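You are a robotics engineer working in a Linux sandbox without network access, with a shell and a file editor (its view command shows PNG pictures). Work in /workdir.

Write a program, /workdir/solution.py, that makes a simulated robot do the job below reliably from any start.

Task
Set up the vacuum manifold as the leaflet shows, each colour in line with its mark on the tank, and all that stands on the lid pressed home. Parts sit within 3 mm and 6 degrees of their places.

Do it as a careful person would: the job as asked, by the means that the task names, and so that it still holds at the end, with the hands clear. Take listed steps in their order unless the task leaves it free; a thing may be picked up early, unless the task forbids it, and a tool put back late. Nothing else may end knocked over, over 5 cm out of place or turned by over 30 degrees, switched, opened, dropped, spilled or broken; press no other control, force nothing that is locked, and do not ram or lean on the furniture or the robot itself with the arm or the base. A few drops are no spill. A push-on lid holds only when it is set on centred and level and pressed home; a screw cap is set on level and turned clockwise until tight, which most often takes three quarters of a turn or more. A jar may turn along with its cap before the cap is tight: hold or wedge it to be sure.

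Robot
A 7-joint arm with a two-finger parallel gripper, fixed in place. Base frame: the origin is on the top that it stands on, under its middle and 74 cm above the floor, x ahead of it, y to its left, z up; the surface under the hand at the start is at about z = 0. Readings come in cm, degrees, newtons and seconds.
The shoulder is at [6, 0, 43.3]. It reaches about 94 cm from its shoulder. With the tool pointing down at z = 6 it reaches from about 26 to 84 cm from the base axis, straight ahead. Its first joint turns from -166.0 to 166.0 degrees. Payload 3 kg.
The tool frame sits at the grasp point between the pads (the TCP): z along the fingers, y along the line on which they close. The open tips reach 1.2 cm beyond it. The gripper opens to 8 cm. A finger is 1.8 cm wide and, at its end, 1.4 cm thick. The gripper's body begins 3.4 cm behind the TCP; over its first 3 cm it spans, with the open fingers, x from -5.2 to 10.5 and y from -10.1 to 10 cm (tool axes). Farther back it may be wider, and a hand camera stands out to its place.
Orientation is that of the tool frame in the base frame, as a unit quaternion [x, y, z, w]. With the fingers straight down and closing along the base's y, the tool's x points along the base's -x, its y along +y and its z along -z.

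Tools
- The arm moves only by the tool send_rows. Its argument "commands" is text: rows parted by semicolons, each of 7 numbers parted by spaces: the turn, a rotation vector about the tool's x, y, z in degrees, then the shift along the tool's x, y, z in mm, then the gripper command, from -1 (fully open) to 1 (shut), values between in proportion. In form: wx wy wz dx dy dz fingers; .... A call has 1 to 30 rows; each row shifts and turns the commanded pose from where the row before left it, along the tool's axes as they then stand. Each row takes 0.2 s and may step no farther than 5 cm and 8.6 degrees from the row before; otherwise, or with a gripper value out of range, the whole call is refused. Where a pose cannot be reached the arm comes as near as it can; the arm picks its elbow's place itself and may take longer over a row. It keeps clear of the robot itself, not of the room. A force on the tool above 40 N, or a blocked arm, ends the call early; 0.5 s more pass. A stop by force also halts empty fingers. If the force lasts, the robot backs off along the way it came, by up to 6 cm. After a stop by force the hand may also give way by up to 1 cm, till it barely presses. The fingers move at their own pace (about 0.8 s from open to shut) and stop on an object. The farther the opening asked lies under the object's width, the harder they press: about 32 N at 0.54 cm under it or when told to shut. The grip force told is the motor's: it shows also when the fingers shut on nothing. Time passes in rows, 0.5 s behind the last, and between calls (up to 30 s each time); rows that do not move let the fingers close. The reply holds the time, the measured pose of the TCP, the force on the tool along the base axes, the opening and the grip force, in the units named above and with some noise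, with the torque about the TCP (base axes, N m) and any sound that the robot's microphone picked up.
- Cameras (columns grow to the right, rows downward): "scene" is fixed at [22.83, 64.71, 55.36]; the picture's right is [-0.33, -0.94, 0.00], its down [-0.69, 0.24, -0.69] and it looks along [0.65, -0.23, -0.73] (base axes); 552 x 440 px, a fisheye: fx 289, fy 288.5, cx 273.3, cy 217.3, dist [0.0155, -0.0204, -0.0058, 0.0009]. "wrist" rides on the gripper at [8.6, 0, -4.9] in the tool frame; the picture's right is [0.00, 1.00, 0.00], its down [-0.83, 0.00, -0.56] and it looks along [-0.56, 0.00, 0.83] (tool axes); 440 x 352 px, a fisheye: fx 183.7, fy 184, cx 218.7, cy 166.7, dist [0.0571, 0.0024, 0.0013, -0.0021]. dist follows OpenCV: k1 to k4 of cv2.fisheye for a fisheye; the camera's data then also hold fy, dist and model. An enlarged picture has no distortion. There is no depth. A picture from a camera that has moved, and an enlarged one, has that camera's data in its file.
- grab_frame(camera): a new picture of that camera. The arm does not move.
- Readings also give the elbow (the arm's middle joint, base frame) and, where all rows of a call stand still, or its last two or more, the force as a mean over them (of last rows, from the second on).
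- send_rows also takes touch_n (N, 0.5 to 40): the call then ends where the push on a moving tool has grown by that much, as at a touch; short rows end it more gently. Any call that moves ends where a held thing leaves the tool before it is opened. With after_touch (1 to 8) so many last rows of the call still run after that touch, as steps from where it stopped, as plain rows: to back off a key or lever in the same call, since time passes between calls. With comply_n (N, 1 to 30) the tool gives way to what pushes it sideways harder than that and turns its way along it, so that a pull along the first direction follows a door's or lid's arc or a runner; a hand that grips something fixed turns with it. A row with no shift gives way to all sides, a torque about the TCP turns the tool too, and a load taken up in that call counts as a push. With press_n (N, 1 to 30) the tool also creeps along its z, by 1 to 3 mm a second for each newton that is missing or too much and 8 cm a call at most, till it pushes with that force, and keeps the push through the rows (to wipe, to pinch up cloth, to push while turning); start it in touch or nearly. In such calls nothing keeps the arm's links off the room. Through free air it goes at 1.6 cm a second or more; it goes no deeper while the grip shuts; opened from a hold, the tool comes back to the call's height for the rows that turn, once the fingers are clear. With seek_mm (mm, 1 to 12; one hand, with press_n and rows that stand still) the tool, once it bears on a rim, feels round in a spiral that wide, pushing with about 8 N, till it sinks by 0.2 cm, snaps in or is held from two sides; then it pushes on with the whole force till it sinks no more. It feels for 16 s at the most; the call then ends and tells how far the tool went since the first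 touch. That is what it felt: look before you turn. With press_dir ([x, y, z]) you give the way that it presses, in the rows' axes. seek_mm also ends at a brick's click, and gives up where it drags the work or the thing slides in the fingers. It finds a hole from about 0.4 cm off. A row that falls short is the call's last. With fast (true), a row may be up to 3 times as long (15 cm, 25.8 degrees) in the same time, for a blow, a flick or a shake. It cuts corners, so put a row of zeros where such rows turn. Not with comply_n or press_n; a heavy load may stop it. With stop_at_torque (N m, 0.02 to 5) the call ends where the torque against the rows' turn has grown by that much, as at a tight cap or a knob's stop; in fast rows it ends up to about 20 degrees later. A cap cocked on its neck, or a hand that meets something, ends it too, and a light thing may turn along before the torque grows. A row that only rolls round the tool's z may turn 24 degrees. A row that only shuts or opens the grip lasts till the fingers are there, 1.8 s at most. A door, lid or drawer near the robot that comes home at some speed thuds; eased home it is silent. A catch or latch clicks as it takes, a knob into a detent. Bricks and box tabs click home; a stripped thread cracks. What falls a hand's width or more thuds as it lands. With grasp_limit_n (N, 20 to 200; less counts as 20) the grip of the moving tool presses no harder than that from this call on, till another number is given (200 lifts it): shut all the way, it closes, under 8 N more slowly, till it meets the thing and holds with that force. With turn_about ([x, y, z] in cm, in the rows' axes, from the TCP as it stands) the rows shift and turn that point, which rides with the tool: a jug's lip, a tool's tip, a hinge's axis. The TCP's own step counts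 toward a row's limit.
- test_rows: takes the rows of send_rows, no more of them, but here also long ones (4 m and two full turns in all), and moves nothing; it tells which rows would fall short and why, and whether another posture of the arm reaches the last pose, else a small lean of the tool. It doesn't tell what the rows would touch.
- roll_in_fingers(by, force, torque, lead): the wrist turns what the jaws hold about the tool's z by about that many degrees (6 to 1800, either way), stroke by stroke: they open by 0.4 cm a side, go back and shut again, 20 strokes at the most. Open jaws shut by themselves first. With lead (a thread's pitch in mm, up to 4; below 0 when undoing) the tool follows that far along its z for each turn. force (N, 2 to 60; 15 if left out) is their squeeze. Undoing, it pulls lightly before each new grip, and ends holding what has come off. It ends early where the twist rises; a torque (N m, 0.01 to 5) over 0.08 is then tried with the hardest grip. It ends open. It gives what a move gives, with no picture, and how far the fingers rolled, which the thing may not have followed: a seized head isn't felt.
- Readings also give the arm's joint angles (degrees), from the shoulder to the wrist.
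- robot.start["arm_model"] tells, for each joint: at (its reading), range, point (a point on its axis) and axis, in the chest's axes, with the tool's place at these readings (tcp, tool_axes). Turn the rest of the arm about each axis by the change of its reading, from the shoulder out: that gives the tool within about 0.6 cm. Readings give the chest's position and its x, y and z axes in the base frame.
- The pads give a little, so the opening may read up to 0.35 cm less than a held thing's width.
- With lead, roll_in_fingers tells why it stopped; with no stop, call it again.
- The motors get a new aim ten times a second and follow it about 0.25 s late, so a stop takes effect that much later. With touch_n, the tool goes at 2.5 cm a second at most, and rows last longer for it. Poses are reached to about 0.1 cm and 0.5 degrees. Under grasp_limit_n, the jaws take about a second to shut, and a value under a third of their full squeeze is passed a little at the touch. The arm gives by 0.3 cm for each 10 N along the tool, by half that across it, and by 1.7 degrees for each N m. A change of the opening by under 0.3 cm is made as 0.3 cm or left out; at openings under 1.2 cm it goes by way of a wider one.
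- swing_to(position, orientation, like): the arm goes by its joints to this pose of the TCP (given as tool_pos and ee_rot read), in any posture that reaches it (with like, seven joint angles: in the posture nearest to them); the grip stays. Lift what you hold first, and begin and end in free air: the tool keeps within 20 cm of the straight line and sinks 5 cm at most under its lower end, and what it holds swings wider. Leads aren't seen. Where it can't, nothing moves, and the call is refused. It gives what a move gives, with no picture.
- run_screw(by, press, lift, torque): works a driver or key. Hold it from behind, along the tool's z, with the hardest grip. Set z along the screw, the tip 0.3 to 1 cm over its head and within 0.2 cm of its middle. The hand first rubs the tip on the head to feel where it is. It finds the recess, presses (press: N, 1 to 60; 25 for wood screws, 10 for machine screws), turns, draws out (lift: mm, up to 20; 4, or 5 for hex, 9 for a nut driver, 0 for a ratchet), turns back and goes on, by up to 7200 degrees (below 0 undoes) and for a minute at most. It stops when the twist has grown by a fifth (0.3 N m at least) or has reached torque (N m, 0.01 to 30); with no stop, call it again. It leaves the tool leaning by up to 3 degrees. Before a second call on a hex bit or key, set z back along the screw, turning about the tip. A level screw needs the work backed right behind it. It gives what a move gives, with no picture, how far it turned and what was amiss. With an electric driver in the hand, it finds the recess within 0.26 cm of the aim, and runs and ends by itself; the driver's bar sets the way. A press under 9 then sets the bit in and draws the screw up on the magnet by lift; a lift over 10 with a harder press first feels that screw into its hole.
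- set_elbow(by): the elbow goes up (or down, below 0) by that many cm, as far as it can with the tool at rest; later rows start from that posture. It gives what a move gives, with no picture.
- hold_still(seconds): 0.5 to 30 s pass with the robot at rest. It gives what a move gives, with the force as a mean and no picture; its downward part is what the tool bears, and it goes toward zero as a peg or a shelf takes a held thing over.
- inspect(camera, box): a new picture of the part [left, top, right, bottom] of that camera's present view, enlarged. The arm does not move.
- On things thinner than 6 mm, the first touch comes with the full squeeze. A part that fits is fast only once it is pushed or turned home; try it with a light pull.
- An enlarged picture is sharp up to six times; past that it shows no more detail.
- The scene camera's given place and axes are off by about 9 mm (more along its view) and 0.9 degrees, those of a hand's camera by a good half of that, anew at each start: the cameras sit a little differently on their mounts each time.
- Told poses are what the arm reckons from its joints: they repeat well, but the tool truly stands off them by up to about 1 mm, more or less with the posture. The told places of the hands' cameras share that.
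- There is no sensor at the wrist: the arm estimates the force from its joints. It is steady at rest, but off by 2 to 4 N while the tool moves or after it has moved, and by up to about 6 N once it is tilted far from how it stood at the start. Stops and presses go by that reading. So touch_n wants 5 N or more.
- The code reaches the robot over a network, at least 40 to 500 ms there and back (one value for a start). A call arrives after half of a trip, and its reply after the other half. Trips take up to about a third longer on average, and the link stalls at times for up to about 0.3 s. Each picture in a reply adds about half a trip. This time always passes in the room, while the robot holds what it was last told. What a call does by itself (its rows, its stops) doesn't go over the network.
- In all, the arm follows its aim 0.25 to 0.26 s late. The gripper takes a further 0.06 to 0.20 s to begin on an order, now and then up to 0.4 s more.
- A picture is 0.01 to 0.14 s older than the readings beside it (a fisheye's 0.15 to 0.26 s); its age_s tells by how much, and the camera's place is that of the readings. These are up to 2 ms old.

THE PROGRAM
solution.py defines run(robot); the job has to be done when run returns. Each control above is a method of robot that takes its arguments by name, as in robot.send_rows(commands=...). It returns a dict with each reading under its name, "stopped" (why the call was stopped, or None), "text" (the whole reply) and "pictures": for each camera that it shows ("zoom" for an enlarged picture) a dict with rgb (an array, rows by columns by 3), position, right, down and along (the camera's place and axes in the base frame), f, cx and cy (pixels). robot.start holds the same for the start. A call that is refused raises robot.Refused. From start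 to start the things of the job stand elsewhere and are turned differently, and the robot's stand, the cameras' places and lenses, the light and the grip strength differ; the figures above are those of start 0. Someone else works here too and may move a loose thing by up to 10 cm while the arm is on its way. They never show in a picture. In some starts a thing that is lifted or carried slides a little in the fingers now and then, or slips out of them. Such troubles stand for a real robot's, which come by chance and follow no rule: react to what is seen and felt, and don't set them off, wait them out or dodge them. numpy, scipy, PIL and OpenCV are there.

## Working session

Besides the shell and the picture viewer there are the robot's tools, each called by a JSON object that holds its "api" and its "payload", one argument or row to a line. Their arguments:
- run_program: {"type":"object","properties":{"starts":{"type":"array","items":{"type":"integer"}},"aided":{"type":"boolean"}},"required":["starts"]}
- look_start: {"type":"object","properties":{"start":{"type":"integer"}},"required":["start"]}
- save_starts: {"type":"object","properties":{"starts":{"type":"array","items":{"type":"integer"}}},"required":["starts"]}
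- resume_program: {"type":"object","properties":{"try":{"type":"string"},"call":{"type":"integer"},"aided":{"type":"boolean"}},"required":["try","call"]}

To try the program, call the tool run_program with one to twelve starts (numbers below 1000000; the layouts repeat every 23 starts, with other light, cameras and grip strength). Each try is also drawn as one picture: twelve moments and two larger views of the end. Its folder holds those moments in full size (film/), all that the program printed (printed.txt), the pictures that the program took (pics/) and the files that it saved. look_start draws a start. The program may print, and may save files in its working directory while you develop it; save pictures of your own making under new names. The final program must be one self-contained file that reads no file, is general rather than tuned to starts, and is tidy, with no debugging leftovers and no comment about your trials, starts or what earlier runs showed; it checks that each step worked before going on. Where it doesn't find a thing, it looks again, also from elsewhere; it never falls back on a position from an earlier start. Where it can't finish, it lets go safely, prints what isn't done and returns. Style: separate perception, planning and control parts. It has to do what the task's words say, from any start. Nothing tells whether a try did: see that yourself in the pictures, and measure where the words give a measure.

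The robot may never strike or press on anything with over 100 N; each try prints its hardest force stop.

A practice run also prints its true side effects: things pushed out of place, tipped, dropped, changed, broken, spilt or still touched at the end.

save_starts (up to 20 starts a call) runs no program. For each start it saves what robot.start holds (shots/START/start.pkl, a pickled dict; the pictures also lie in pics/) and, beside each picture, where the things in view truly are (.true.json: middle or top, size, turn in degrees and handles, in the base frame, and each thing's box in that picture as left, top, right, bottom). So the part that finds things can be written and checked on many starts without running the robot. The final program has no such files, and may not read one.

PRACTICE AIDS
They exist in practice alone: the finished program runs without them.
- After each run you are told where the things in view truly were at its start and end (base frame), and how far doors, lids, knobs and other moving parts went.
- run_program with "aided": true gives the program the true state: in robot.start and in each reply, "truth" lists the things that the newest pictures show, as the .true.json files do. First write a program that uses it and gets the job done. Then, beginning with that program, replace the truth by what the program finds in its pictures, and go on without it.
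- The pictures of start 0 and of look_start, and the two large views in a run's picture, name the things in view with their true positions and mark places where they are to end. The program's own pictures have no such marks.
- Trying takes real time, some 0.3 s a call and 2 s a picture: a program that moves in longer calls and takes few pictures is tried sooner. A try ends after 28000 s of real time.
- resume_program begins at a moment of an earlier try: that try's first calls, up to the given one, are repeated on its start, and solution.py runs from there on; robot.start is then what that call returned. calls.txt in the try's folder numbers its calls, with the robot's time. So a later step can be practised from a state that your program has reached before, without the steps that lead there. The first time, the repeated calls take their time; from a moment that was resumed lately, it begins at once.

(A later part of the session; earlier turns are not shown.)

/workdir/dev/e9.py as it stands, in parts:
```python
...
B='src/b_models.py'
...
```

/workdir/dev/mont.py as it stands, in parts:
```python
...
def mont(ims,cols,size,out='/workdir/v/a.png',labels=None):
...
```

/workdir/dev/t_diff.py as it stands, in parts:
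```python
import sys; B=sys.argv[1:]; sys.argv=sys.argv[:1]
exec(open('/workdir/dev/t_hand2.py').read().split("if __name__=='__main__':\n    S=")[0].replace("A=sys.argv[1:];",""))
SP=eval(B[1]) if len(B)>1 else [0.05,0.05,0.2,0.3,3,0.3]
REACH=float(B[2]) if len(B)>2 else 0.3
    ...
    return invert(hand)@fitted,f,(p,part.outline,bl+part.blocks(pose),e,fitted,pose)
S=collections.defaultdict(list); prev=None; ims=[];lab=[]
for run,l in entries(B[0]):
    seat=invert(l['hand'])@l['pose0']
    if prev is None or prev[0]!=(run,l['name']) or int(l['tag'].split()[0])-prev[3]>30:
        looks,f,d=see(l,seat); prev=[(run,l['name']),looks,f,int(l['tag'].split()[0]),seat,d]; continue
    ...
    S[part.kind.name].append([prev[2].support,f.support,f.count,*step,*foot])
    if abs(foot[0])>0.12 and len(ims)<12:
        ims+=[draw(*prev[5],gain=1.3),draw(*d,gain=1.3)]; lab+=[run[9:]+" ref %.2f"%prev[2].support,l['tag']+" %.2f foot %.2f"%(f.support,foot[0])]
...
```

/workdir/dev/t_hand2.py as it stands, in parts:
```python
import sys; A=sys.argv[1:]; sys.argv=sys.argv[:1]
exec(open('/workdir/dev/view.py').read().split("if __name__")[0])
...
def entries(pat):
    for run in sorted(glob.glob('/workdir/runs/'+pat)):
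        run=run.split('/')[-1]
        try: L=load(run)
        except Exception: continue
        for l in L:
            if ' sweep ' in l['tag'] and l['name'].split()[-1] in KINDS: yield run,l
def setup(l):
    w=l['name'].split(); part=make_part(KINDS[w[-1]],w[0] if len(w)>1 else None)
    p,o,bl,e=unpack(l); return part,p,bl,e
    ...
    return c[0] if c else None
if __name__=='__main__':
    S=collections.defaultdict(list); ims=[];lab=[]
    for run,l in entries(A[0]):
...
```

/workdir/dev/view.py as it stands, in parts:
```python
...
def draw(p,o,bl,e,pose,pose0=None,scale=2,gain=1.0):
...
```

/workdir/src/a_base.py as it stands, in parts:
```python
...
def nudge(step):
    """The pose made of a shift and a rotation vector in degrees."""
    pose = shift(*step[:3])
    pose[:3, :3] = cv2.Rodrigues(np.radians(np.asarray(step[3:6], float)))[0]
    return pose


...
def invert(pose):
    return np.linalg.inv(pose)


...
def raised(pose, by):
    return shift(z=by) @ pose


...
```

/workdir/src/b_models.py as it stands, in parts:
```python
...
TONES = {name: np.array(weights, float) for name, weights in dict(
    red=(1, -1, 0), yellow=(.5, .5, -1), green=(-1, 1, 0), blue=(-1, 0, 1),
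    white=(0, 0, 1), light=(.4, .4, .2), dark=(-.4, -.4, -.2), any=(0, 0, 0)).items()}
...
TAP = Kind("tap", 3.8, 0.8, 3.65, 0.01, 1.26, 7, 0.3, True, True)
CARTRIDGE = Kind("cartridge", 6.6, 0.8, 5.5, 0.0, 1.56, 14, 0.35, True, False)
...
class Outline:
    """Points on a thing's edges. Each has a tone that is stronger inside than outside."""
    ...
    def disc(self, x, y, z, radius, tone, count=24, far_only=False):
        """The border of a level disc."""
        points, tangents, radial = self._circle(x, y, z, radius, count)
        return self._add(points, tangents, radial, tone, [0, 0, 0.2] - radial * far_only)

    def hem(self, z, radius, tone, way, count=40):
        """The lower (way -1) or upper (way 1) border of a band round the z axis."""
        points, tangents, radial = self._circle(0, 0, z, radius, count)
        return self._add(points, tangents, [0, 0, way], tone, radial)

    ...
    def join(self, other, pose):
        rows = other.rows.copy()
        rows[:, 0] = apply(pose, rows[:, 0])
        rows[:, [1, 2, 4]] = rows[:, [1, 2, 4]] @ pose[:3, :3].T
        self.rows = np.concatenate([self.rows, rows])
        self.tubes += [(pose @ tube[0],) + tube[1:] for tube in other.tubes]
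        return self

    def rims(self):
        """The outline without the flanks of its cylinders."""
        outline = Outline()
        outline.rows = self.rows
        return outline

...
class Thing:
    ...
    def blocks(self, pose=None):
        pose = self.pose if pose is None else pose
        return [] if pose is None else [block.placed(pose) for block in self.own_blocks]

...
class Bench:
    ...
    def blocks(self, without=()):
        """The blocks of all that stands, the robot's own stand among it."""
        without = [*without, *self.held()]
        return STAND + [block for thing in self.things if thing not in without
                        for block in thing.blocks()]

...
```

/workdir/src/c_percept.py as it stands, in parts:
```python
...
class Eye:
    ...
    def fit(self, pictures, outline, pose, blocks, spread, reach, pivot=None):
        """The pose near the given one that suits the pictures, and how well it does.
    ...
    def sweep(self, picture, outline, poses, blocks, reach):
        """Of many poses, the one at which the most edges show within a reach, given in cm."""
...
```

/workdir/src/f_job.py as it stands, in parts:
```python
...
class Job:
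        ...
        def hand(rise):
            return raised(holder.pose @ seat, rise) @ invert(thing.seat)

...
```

View /workdir/v/a.png

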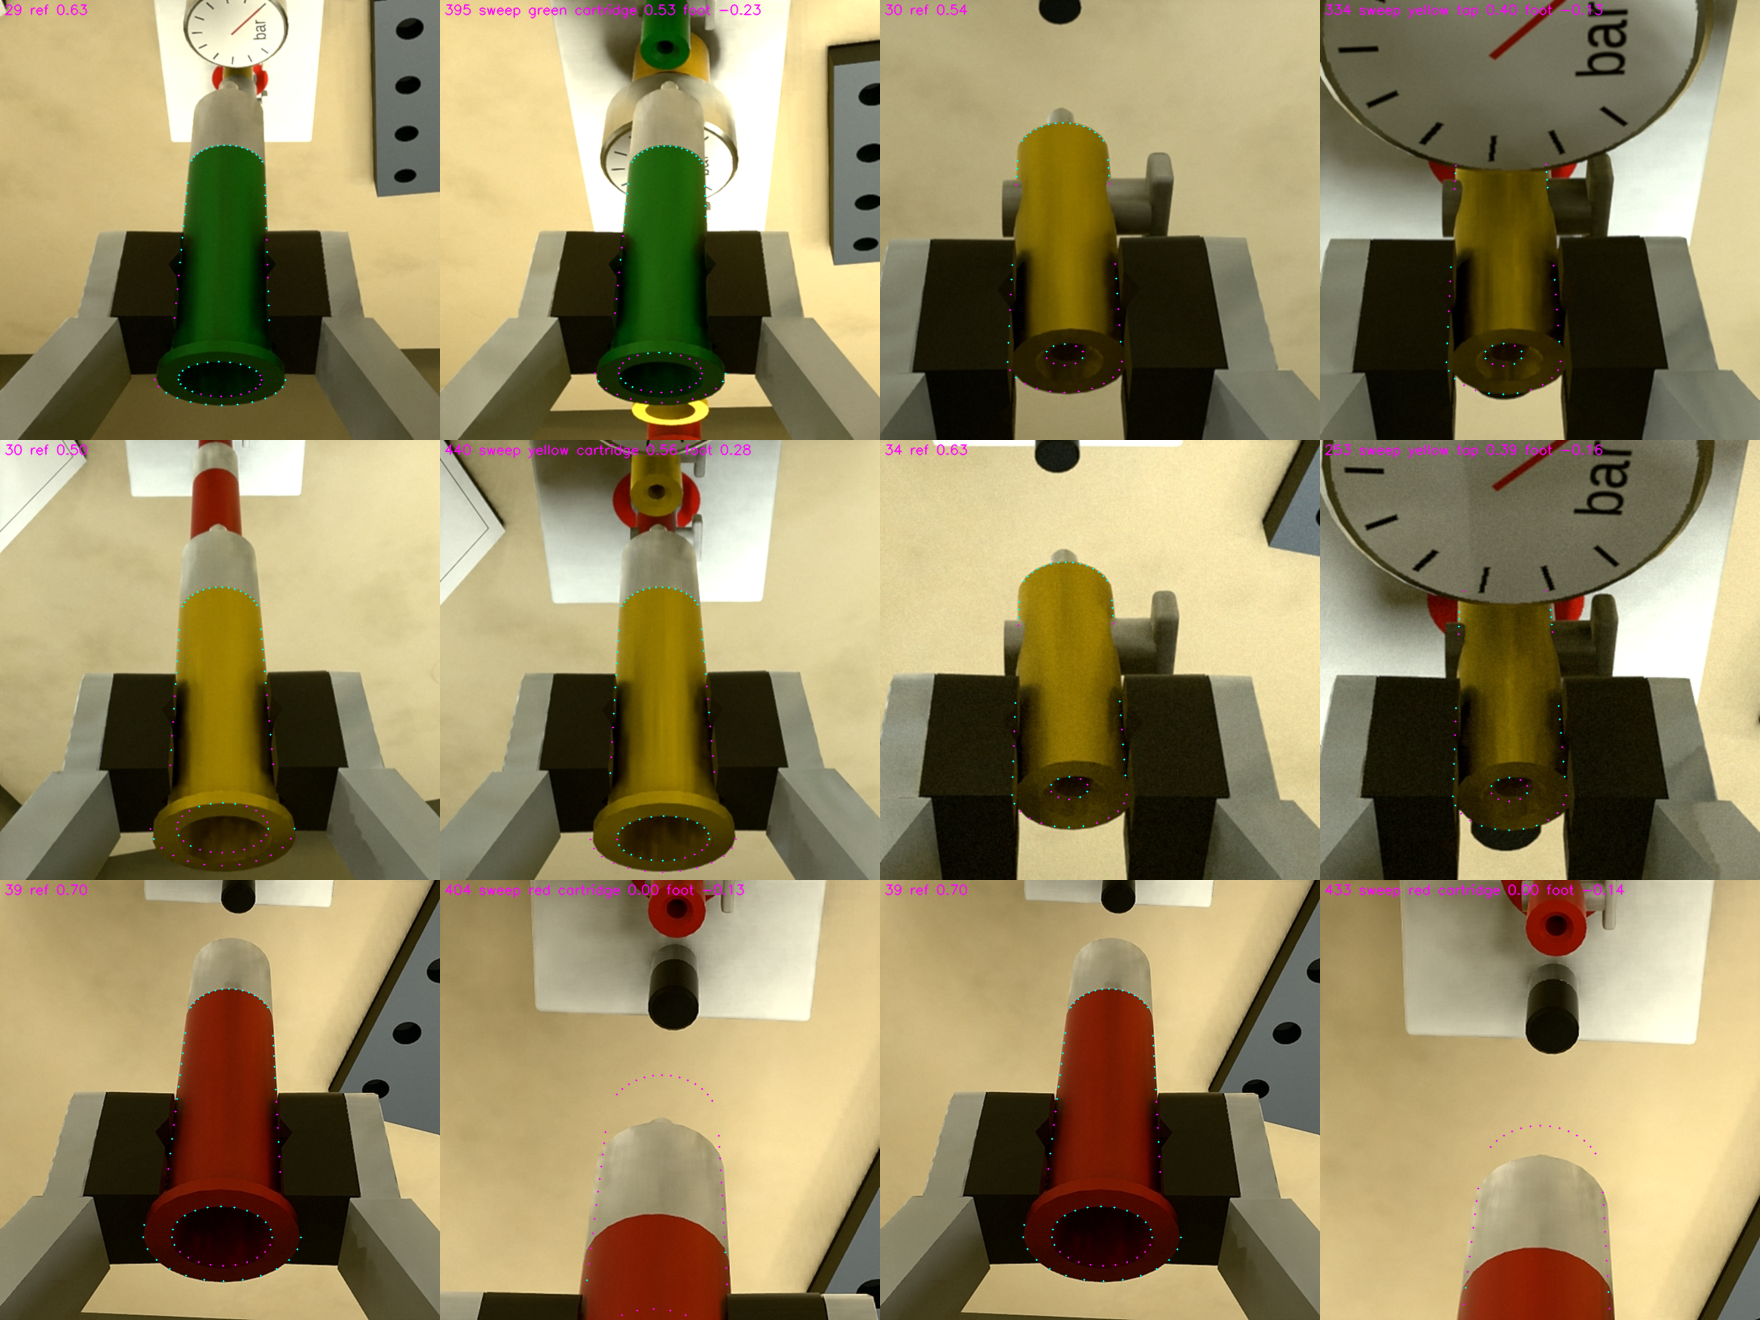

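```bash
cd /workdir; export OMP_NUM_THREADS=1 OPENBLAS_NUM_THREADS=1; cat > dev/t_geo.py <<'EOF'
import sys; B=sys.argv[1:]; sys.argv=sys.argv[:1]
exec(open('/workdir/dev/t_hand2.py').read().split("if __name__=='__main__':\n    S=")[0].replace("A=sys.argv[1:];",""))
ims=[];lab=[]
for spec in B[0].split():
    run,name=spec.split(':'); name=name.replace('_',' ')
    r,l=[x for x in entries(run) if x[1]['name']==name][0]
    part,p,bl,e=setup(l); pose0=l['pose0']; bl=bl[:len(bl)-l['nriders']]
    pose,f=e.fit([p],part.outline,pose0,bl+part.blocks(pose0),[0.1,0.05,0.2,0.3,1,0.3],0.2,l['hand'])
    o=Outline().join(part.outline,np.eye(4))
    if part.kind is CARTRIDGE: o.hem(6.65,1.0,TONES['any'],1).hem(6.42,1.0,TONES['any'],-1).hem(1.0,.78,TONES['any'],-1)
    if part.kind is TAP: o.disc(0,0,3.8,0.63,TONES['any']).disc(0,0,3.8,0.36,TONES['any'])
    im=draw(p,o,bl,e,pose,pose,gain=1.6,scale=3)
    ims.append(im[-600:,360:960]); lab.append(r[9:]+" "+l['tag']+" %.2f"%f.support)
mont(ims,4,440,labels=lab)
EOF
python3 dev/t_geo.py "018_start29:green_cartridge 018_start33:red_cartridge 018_start36:blue_cartridge 018_start31:yellow_cartridge 018_start29:green_tap 018_start33:red_tap 018_start36:blue_tap 018_start31:yellow_tap"
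```

```text
(no output)
```

View /workdir/v/a.png

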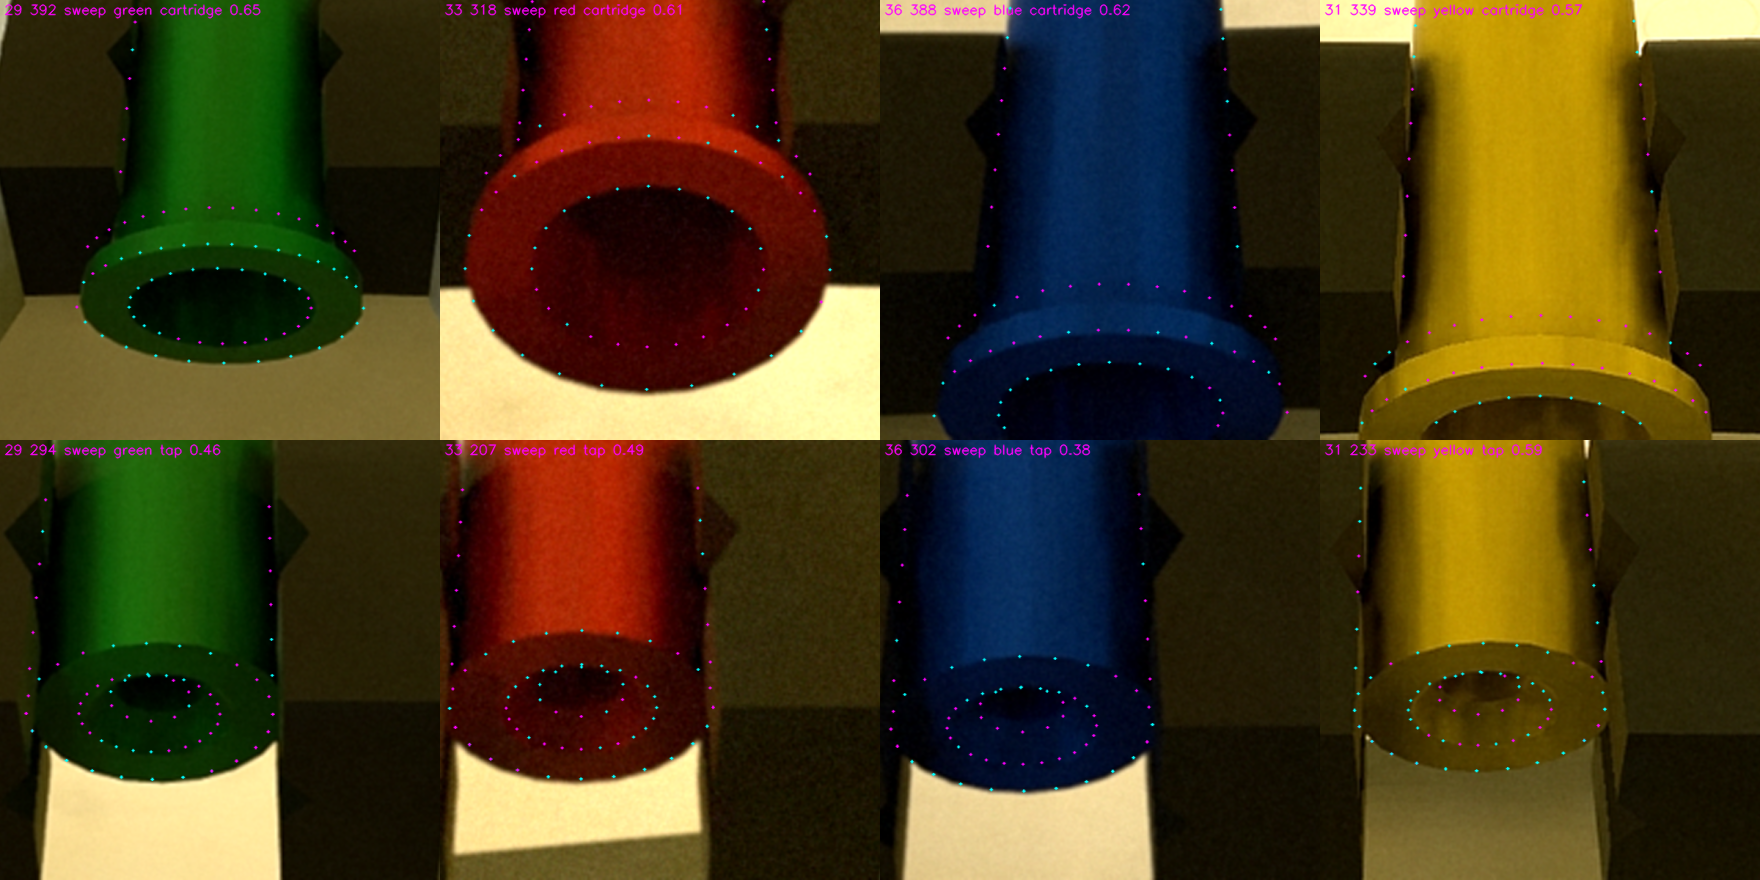

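```bash
cd /workdir; export OMP_NUM_THREADS=1 OPENBLAS_NUM_THREADS=1; python3 - <<'EOF'
s=open('/workdir/dev/t_diff.py').read()
a=s.index('def see'); b=s.index('S=collections')
s=s[:a]+'''FINE={CARTRIDGE:Outline().hem(6.65,.98,TONES['any'],1,32).hem(6.5,.98,TONES['any'],-1,32),TAP:Outline().hem(3.8,.63,TONES['any'],1,32)}
def see(l,seat):
    part,p,bl,e=setup(l); hand=l['hand']; last=hand@seat
    n=l['nriders']; own=len(part.own_blocks); bl=bl[:len(bl)-n]   # bench + hand
    p.riders=[]; o=Outline().join(part.outline,np.eye(4)).join(FINE.get(part.kind,Outline()),np.eye(4))
    tilts=np.arange(-9,9.1,1.5)
    poses=[hand@nudge([0,0,0,0,t,0])@invert(hand)@raised(last,-by) for by in np.arange(-0.21,1.3,0.07) for t in sorted(tilts,key=abs)]
    pose=e.sweep(p,o.rims(),poses,bl,0.05)
    fitted,f=e.fit([p],o,pose,bl+part.blocks(pose),SP,REACH,hand)
    return invert(hand)@fitted,f,(p,o,bl+part.blocks(pose),e,fitted,pose)
'''+s[b:]
s=s.replace("if prev is None or","if run=='018_start39' and int(l['tag'].split()[0])>390: continue\n    if prev is None or")
open('/workdir/dev/t_diff.py','w').write(s)
EOF
time python3 dev/t_diff.py "018_start*" "[0.05,0.05,0.2,0.3,2,0.3]" 0.1
```

```text
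018_start34 369 sweep red cartridge sup 0.66 [-0.07  0.03  0.2   0.2   8.24  0.02] true tilt 8 [ 0.04 -0.04 -0.01]
018_start34 373 sweep red cartridge sup 0.69 [-0.06  0.02  0.19  0.28  8.14  0.04] true tilt 7 [ 0.11 -0.04 -0.03]
018_start34 384 sweep red cartridge sup 0.67 [-0.    0.05  0.15  0.35 11.96  0.03] true tilt 11 [ 0.03 -0.01 -0.06]
018_start34 388 sweep red cartridge sup 0.66 [ 0.    0.02  0.13  0.31 11.95  0.03] true tilt 11 [ 0.04 -0.03 -0.05]
018_start34 399 sweep red cartridge sup 0.64 [ 0.02  0.03  0.13  0.21 13.72  0.02] true tilt 12 [ 0.09 -0.06  0.  ]
018_start34 402 sweep red cartridge sup 0.69 [ 0.02  0.05  0.14  0.19 13.81  0.01] true tilt 13 [ 0.11 -0.03 -0.04]
018_start34 413 sweep red cartridge sup 0.65 [ 0.05  0.04  0.05  0.11 17.15  0.  ] true tilt 16 [ 0.07 -0.01  0.03]
018_start34 416 sweep red cartridge sup 0.68 [ 0.06  0.04  0.05  0.12 17.27  0.  ] true tilt 16 [ 0.05 -0.01 -0.04]
018_start34 427 sweep red cartridge sup 0.66 [ 0.04  0.08  0.04 -0.06 12.86 -0.01] true tilt 12 [ 0.09 -0.09  0.  ]
018_start34 430 sweep red cartridge sup 0.61 [ 0.05  0.04 -0.03 -0.17 12.51 -0.02] true tilt 12 [ 0.09 -0.03  0.  ]
018_start34 441 sweep red cartridge sup 0.57 [ 0.06  0.06 -0.04  0.   15.99 -0.  ] true tilt 15 [ 0.02 -0.06 -0.02]
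018_start34 444 sweep red cartridge sup 0.54 [ 0.08  0.01 -0.09  0.09 15.33  0.  ] true tilt 15 [ 0.02 -0.04  0.06]
018_start34 455 sweep red cartridge sup 0.62 [ 0.08  0.03 -0.08 -0.1  12.44 -0.01] true tilt 12 [-0.    0.01  0.01]
018_start34 458 sweep red cartridge sup 0.58 [ 0.09  0.03 -0.09 -0.09 12.45 -0.01] true tilt 12 [-0.01 -0.03  0.04]
018_start39 344 sweep red cartridge sup 0.71 [ 0.01 -0.02  0.1   0.23 10.49  0.01] true tilt 10 [ 0.11  0.04 -0.03]
018_start39 348 sweep red cartridge sup 0.67 [ 0.02 -0.03  0.1   0.26 10.47  0.01] true tilt 10 [ 0.06  0.07 -0.01]
018_start39 359 sweep red cartridge sup 0.39 [ 0.06 -0.03 -0.11  0.29 11.21  0.01] true tilt 13 [ 0.18  0.06 -0.09]
018_start39 362 sweep red cartridge sup 0.63 [ 0.11  0.01 -0.23  0.19 13.4   0.01] true tilt 13 [0.05 0.06 0.02]
018_start39 373 sweep red cartridge sup 0.78 [ 0.15 -0.02 -0.39  0.18 17.17 -0.  ] true tilt 17 [0.07 0.1  0.09]
018_start39 376 sweep red cartridge sup 0.74 [ 0.17  0.01 -0.41  0.17 17.2   0.  ] true tilt 17 [0.06 0.08 0.06]
018_start39 387 sweep red cartridge sup 0.82 [ 0.26  0.01 -0.51  0.33 11.26  0.02] true tilt 12 [0.05 0.07 0.06]
sup0 sup n | step(6) | foot(3)
vial 44 
 mean [ 0.68  0.7  48.45  0.01  0.   -0.01  0.    0.09 -0.    0.02  0.   -0.01] 
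 std  [0.08 0.08 3.55 0.02 0.02 0.03 0.12 1.02 0.   0.1  0.02 0.04] 
 min  [ 0.52  0.49 38.   -0.03 -0.07 -0.12 -0.22 -1.17 -0.02 -0.06 -0.07 -0.14] 
 max  [ 0.84  0.84 55.    0.06  0.05  0.15  0.22  6.56  0.01  0.64  0.07  0.15]
gauge 10 
 mean [ 0.58  0.58 47.2   0.02  0.   -0.01 -0.04  0.01 -0.    0.02  0.   -0.01] 
 std  [0.06 0.07 7.01 0.02 0.02 0.02 0.05 0.18 0.01 0.02 0.02 0.02] 
 min  [ 0.48  0.48 37.   -0.01 -0.03 -0.04 -0.14 -0.41 -0.03 -0.01 -0.03 -0.04] 
 max  [ 0.67  0.71 57.    0.06  0.03  0.04  0.02  0.25  0.01  0.05  0.03  0.04]
stopper 30 
 mean [ 0.56  0.57 28.93  0.01 -0.01 -0.01  0.01  0.7  -0.    0.03 -0.01 -0.02] 
 std  [0.04 0.05 2.19 0.01 0.03 0.07 0.05 3.52 0.   0.14 0.03 0.07] 
 min  [ 0.47  0.48 25.   -0.03 -0.05 -0.13 -0.07 -7.91 -0.   -0.32 -0.05 -0.13] 
 max  [ 0.61  0.69 34.    0.03  0.04  0.16  0.09  7.31  0.    0.32  0.04  0.16]
tap 40 
 mean [ 0.54  0.51 45.02  0.02 -0.   -0.01  0.   -0.29 -0.   -0.   -0.   -0.01] 
 std  [ 0.07  0.1  10.79  0.02  0.02  0.03  0.17  0.55  0.01  0.05  0.03  0.03] 
 min  [ 0.39  0.3  23.   -0.02 -0.06 -0.07 -0.46 -1.64 -0.03 -0.11 -0.06 -0.07] 
 max  [ 0.67  0.72 60.    0.06  0.05  0.05  0.35  0.86  0.01  0.06  0.06  0.04]
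cartridge 34 
 mean [ 0.62  0.62 71.76 -0.01  0.    0.01  0.02  0.12  0.   -0.    0.    0.  ] 
 std  [ 0.06  0.06 12.33  0.02  0.02  0.03  0.08  0.89  0.01  0.08  0.02  0.03] 
 min  [ 0.49  0.5  30.   -0.1  -0.04 -0.1  -0.17 -2.85 -0.01 -0.29 -0.05 -0.13] 
 max  [ 0.72  0.76 85.    0.02  0.04  0.1   0.18  3.92  0.02  0.28  0.04  0.1 ]
real	4m32.440s
user	4m31.810s
sys	0m0.472s
```

```bash
cd /workdir; export OMP_NUM_THREADS=1 OPENBLAS_NUM_THREADS=1; sed -i 's/if abs(foot\[0\])>0.12 and/if abs(foot[0])>0.12 and (part.kind is not STOPPER or len(ims)<2) and/; s/^for run,l in entries(B\[0\]):/for run,l in entries(B[0]):\n    if len(B)>3 and l["name"].split()[-1] not in B[3]: continue/' dev/t_diff.py; time python3 dev/t_diff.py "018_start*" "[0.05,0.05,0.2,0.3,2,0.3]" 0.1 "cartridge vial" | tail -10
```

```text
vial 44 
 mean [ 0.68  0.7  48.45  0.01  0.   -0.01  0.    0.09 -0.    0.02  0.   -0.01] 
 std  [0.08 0.08 3.55 0.02 0.02 0.03 0.12 1.02 0.   0.1  0.02 0.04] 
 min  [ 0.52  0.49 38.   -0.03 -0.07 -0.12 -0.22 -1.17 -0.02 -0.06 -0.07 -0.14] 
 max  [ 0.84  0.84 55.    0.06  0.05  0.15  0.22  6.56  0.01  0.64  0.07  0.15]
cartridge 34 
 mean [ 0.62  0.62 71.76 -0.01  0.    0.01  0.02  0.12  0.   -0.    0.    0.  ] 
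 std  [ 0.06  0.06 12.33  0.02  0.02  0.03  0.08  0.89  0.01  0.08  0.02  0.03] 
 min  [ 0.49  0.5  30.   -0.1  -0.04 -0.1  -0.17 -2.85 -0.01 -0.29 -0.05 -0.13] 
 max  [ 0.72  0.76 85.    0.02  0.04  0.1   0.18  3.92  0.02  0.28  0.04  0.1 ]
real	2m19.597s
user	2m18.782s
sys	0m0.536s
```

View /workdir/v/a.png

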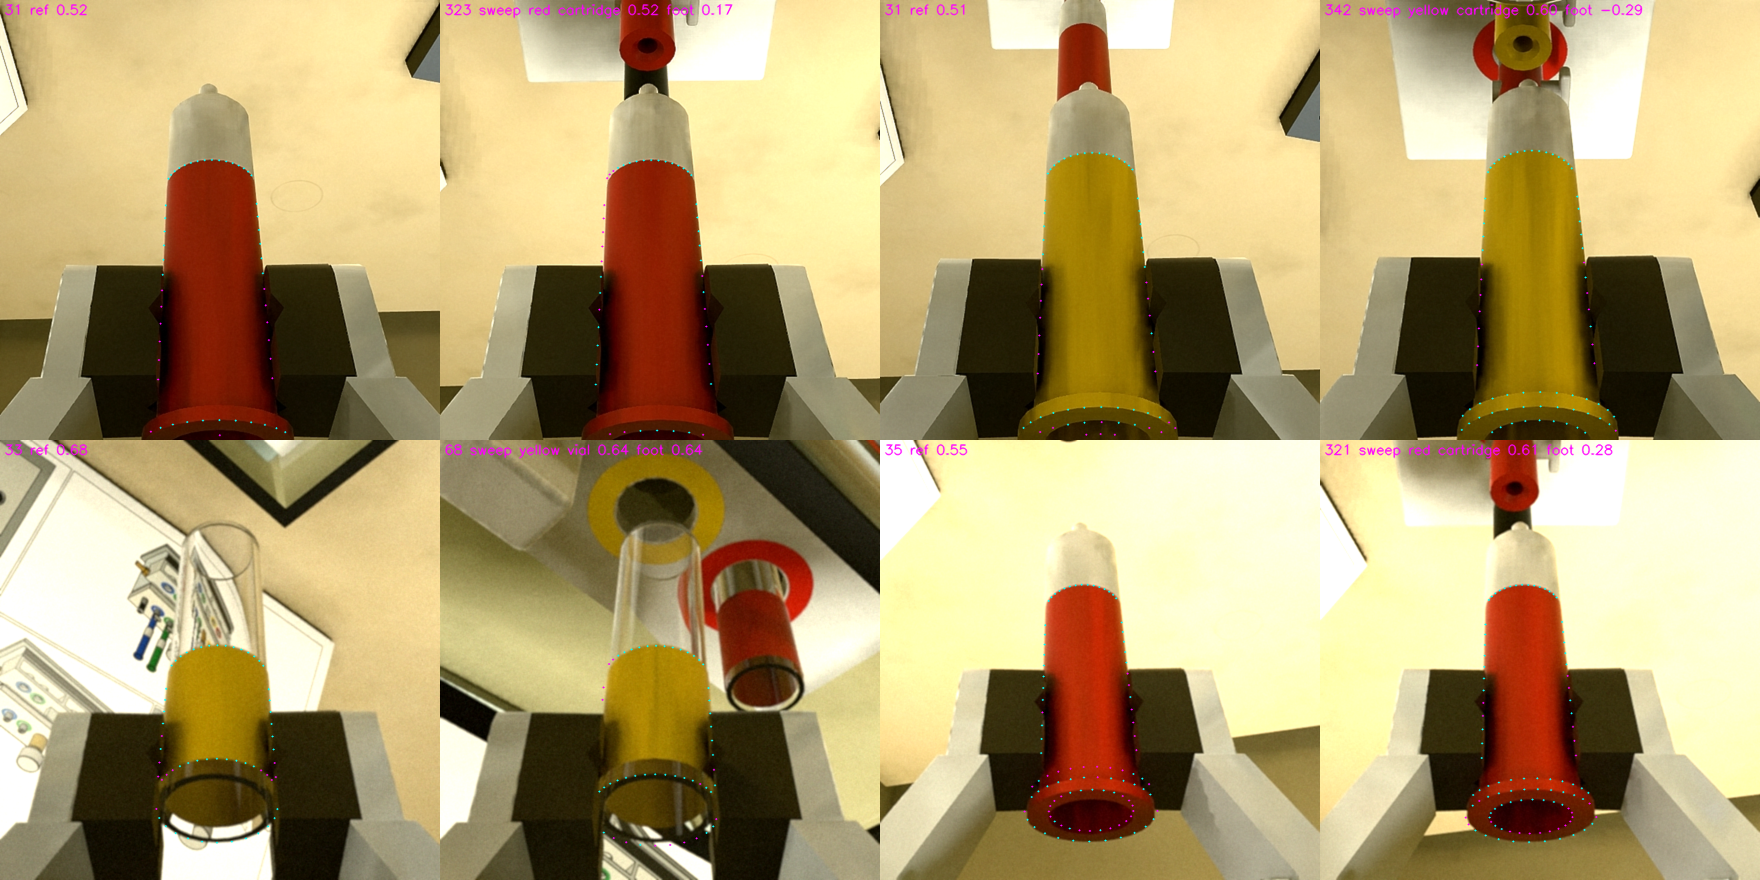

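```bash
cd /workdir; export OMP_NUM_THREADS=1 OPENBLAS_NUM_THREADS=1; python3 - <<'EOF'
s=open('/workdir/dev/t_diff.py').read()
s=s.replace("tilts=np.arange(-9,9.1,1.5)","tilts=eval(os.environ.get('TILTS','[0]'))")
s=s.replace("FINE={","import os\nFINE={").replace(",TAP:Outline()",".disc(0,0,6.65,.98,TONES['any'],32,True),TAP:Outline()")
s=s.replace("if run=='018_start39' and","if run=='018_start31' or run=='018_start39' and")
s=s.replace("pose=e.sweep(p,o.rims(),poses,bl,0.05)","pose=e.sweep(p,o.rims(),poses,bl,float(os.environ.get('SR',0.05)))")
open('/workdir/dev/t_diff.py','w').write(s)
EOF
(python3 dev/t_diff.py "018_start*" "[0.05,0.05,0.2,0.3,3,0.3]" 0.2 "cartridge tap" | tail -10 ; SR=0.08 python3 dev/t_diff.py "018_start*" "[0.05,0.05,0.2,0.3,3,0.3]" 0.3 "cartridge tap" | tail -10) > /tmp/a.txt & 
(TILTS="np.arange(-6,6.1,1.5)" python3 dev/t_diff.py "018_start*" "[0.05,0.05,0.2,0.3,3,0.3]" 0.1 "cartridge" | tail -5;TILTS="np.arange(-6,6.1,2)" SR=0.08 python3 dev/t_diff.py "018_start*" "[0.05,0.05,0.2,0.3,3,0.3]" 0.15 "cartridge" | tail -5 ) > /tmp/b.txt; wait; cat /tmp/a.txt /tmp/b.txt
```

```text
tap 36 
 mean [ 0.53  0.5  44.58  0.02 -0.   -0.01  0.01 -0.34 -0.   -0.   -0.   -0.01] 
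 std  [ 0.06  0.1  10.47  0.02  0.02  0.03  0.16  0.49  0.01  0.04  0.02  0.03] 
 min  [ 0.39  0.34 23.   -0.02 -0.06 -0.07 -0.29 -1.46 -0.04 -0.09 -0.06 -0.07] 
 max  [ 0.67  0.72 60.    0.06  0.05  0.05  0.37  0.45  0.01  0.06  0.05  0.05]
cartridge 30 
 mean [ 0.65  0.65 89.93 -0.01  0.01  0.01  0.01  0.05  0.   -0.    0.    0.01] 
 std  [ 0.06  0.06 10.83  0.01  0.02  0.02  0.07  0.08  0.    0.02  0.02  0.02] 
 min  [ 0.52  0.51 62.   -0.04 -0.05 -0.03 -0.11 -0.09 -0.01 -0.04 -0.05 -0.03] 
 max  [  0.79   0.77 103.     0.02   0.04   0.06   0.15   0.24   0.01   0.03   0.04   0.06]
tap 36 
 mean [ 0.53  0.49 43.89  0.02  0.   -0.02  0.   -0.14  0.    0.01  0.   -0.02] 
 std  [ 0.07  0.1  10.68  0.02  0.02  0.04  0.16  1.07  0.    0.07  0.02  0.06] 
 min  [ 0.39  0.24 23.   -0.02 -0.06 -0.18 -0.33 -1.41 -0.   -0.09 -0.06 -0.33] 
 max  [ 0.67  0.67 58.    0.06  0.05  0.04  0.32  5.6   0.02  0.37  0.06  0.04]
cartridge 30 
 mean [ 0.65  0.65 89.97 -0.01  0.01  0.01  0.02  0.06  0.   -0.    0.    0.01] 
 std  [ 0.06  0.06 10.84  0.01  0.02  0.02  0.07  0.07  0.    0.02  0.02  0.02] 
 min  [ 0.52  0.52 61.   -0.04 -0.05 -0.03 -0.11 -0.06 -0.01 -0.04 -0.05 -0.03] 
 max  [  0.78   0.77 101.     0.02   0.04   0.06   0.13   0.24   0.01   0.03   0.04   0.06]
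cartridge 30 
 mean [ 0.65  0.65 89.93 -0.01  0.01  0.01  0.02  0.18  0.    0.    0.    0.01] 
 std  [ 0.06  0.06 11.02  0.02  0.02  0.02  0.06  0.72  0.    0.05  0.02  0.02] 
 min  [ 0.52  0.52 61.   -0.11 -0.05 -0.03 -0.1  -0.1  -0.01 -0.04 -0.05 -0.03] 
 max  [  0.78   0.77 103.     0.02   0.04   0.06   0.14   4.04   0.01   0.28   0.04   0.06]
cartridge 30 
 mean [ 0.66  0.65 89.9  -0.01  0.01  0.01  0.02  0.05  0.   -0.    0.    0.01] 
 std  [ 0.06  0.06 10.75  0.01  0.02  0.02  0.07  0.07  0.    0.02  0.02  0.02] 
 min  [ 0.52  0.52 62.   -0.04 -0.05 -0.03 -0.11 -0.08 -0.01 -0.04 -0.05 -0.03] 
 max  [  0.78   0.77 101.     0.02   0.04   0.06   0.14   0.23   0.01   0.03   0.04   0.06]
```

```bash
cd /workdir; ls runs/018_start30; cat runs/018_start30/printed.txt; cat dev/t_bias.py | head -40
```

```text
calls.txt
events.txt
film
film.png
log.pkl
log.txt
pics
printed.txt
solution.py
snaps 11 events 8
import sys; sys.argv=sys.argv[:1]
exec(open('/workdir/dev/view.py').read().split("if __name__")[0])
import re
def T(l,n):
    t=l['truth']; t=t['things'] if isinstance(t,dict) else t
    c=[x for x in t or [] if n in x['name']]; return c[0] if c else None
for run in sorted(glob.glob('/workdir/runs/01[578]_start*')):
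    run=run.split('/')[-1]
    try: L=load(run)
    except Exception: continue
    txt=open(f'/workdir/runs/{run}/log.txt').read()
    m=re.search(r'calibrate True \[.*?\] \[(.*?)\] (\S+)',txt)
    if not m: continue
    cal=shift(*map(float,m.group(1).split()),float(m.group(2)))
    out='%-12s'%run
    for name,cz in (('carrier',3.2),('lid',1.9)):
        idx=[i for i,l in enumerate(L) if l['tag'].endswith('locate_held '+name)]
        if len(idx)<2: continue
        i=idx[1]; k=max(j for j in range(i) if L[j]['tag'].endswith('locate tank'))
        tt=T(L[k],'tank'); th=T(L[i],name if name=='lid' else 'vial carrier')
        if not tt or not th: continue
        tank=L[k]['pose']; R=tank[:3,:3]
        et=(np.array(tt['centre'])-apply(tank,[1.05,0,4.3]))@R
        ec=(np.array(tt['centre'])-apply(cal,[1.05,0,4.3]))@R
        if abs(ec[0])>1.5: ec=(np.array(tt['centre'])-apply(cal,[-1.05,0,4.3]))@R
        eh=(np.array(th['centre'])-apply(L[i]['pose'],[0,0,cz]))@R
        out+=' | %s cal %5.2f %5.2f tank %5.2f %5.2f held %5.2f %5.2f  NET %5.2f %5.2f'%(name[:3],*ec[:2],*et[:2],*eh[:2],*(eh-et)[:2])
    print(out)
```

```bash
cd /workdir; export OMP_NUM_THREADS=1 OPENBLAS_NUM_THREADS=1; python3 dev/t_bias.py
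```

```text
015_start13 
015_start14 
015_start15 
015_start16 
015_start17 
015_start18 
015_start19 
015_start20 
015_start21 
015_start22 
015_start5  
015_start8  
017_start23 
017_start24  | car cal -0.00 -0.10 tank -0.05 -0.08 held -0.03 -0.06  NET  0.02  0.02 | lid cal -0.00 -0.10 tank -0.04 -0.10 held -0.17 -0.02  NET -0.13  0.09
017_start25  | car cal  0.11 -0.06 tank  0.13 -0.09 held  0.17  0.07  NET  0.04  0.17 | lid cal  0.11 -0.06 tank  0.15 -0.10 held  0.14 -0.01  NET -0.02  0.09
017_start26  | car cal -0.06  0.04 tank -0.05  0.07 held -0.05 -0.00  NET  0.01 -0.07 | lid cal -0.06  0.04 tank -0.04  0.01 held -0.02 -0.06  NET  0.02 -0.07
017_start27  | car cal -0.12  0.02 tank -0.02 -0.03 held -0.05 -0.02  NET -0.03  0.01 | lid cal -0.12  0.02 tank -0.02  0.00 held -0.08  0.08  NET -0.05  0.08
017_start28  | car cal -0.08 -0.01 tank -0.02 -0.04 held -0.11 -0.04  NET -0.09 -0.00 | lid cal -0.08 -0.01 tank  0.00 -0.02 held -0.10 -0.09  NET -0.10 -0.07
018_start29  | car cal -0.02  0.09 tank -0.05  0.09 held  0.02  0.04  NET  0.07 -0.05 | lid cal -0.02  0.09 tank -0.06  0.11 held  0.02  0.10  NET  0.09 -0.01
018_start30  | car cal -0.03 -0.01 tank  0.09 -0.03 held -0.06 -0.07  NET -0.15 -0.04 | lid cal -0.03 -0.01 tank  0.18 -0.05 held  0.09 -0.04  NET -0.09  0.01
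018_start31  | car cal  0.10 -0.04 tank  0.16 -0.06 held  0.06  0.04  NET -0.10  0.10 | lid cal  0.10 -0.04 tank  0.17 -0.06 held  0.06  0.00  NET -0.11  0.06
018_start32  | car cal  0.10  0.07 tank  0.12  0.03 held  0.06  0.08  NET -0.06  0.05
018_start33  | car cal -0.09 -0.05 tank  0.00 -0.08 held -0.06 -0.05  NET -0.06  0.03 | lid cal -0.09 -0.05 tank  0.06  0.02 held -0.01  0.03  NET -0.07  0.01
018_start34  | car cal -0.08  0.02 tank -0.08  0.01 held -0.03  0.08  NET  0.05  0.06 | lid cal -0.08  0.02 tank -0.02  0.04 held -0.09  0.06  NET -0.07  0.02
018_start35  | car cal  0.03  0.17 tank  0.06  0.16 held  0.08  0.07  NET  0.03 -0.10 | lid cal  0.03  0.17 tank  0.06  0.17 held  0.09  0.10  NET  0.04 -0.08
018_start36  | car cal -0.17  0.00 tank -0.23 -0.02 held -0.15  0.04  NET  0.08  0.06 | lid cal -0.17  0.00 tank -0.18 -0.01 held -0.09  0.00  NET  0.09  0.01
018_start37  | car cal  0.04  0.06 tank -0.08  0.09 held  0.03  0.04  NET  0.11 -0.04 | lid cal  0.04  0.06 tank -0.06  0.06 held  0.01  0.05  NET  0.07 -0.01
018_start39  | car cal  0.12 -0.11 tank  0.11 -0.07 held  0.09 -0.06  NET -0.02  0.01 | lid cal  0.12 -0.11 tank  0.14 -0.14 held  0.09 -0.05  NET -0.05  0.09
018_start40  | car cal  0.08 -0.07 tank  0.11 -0.04 held  0.01 -0.08  NET -0.10 -0.04 | lid cal  0.08 -0.07 tank  0.13 -0.03 held  0.09 -0.08  NET -0.04 -0.05
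```

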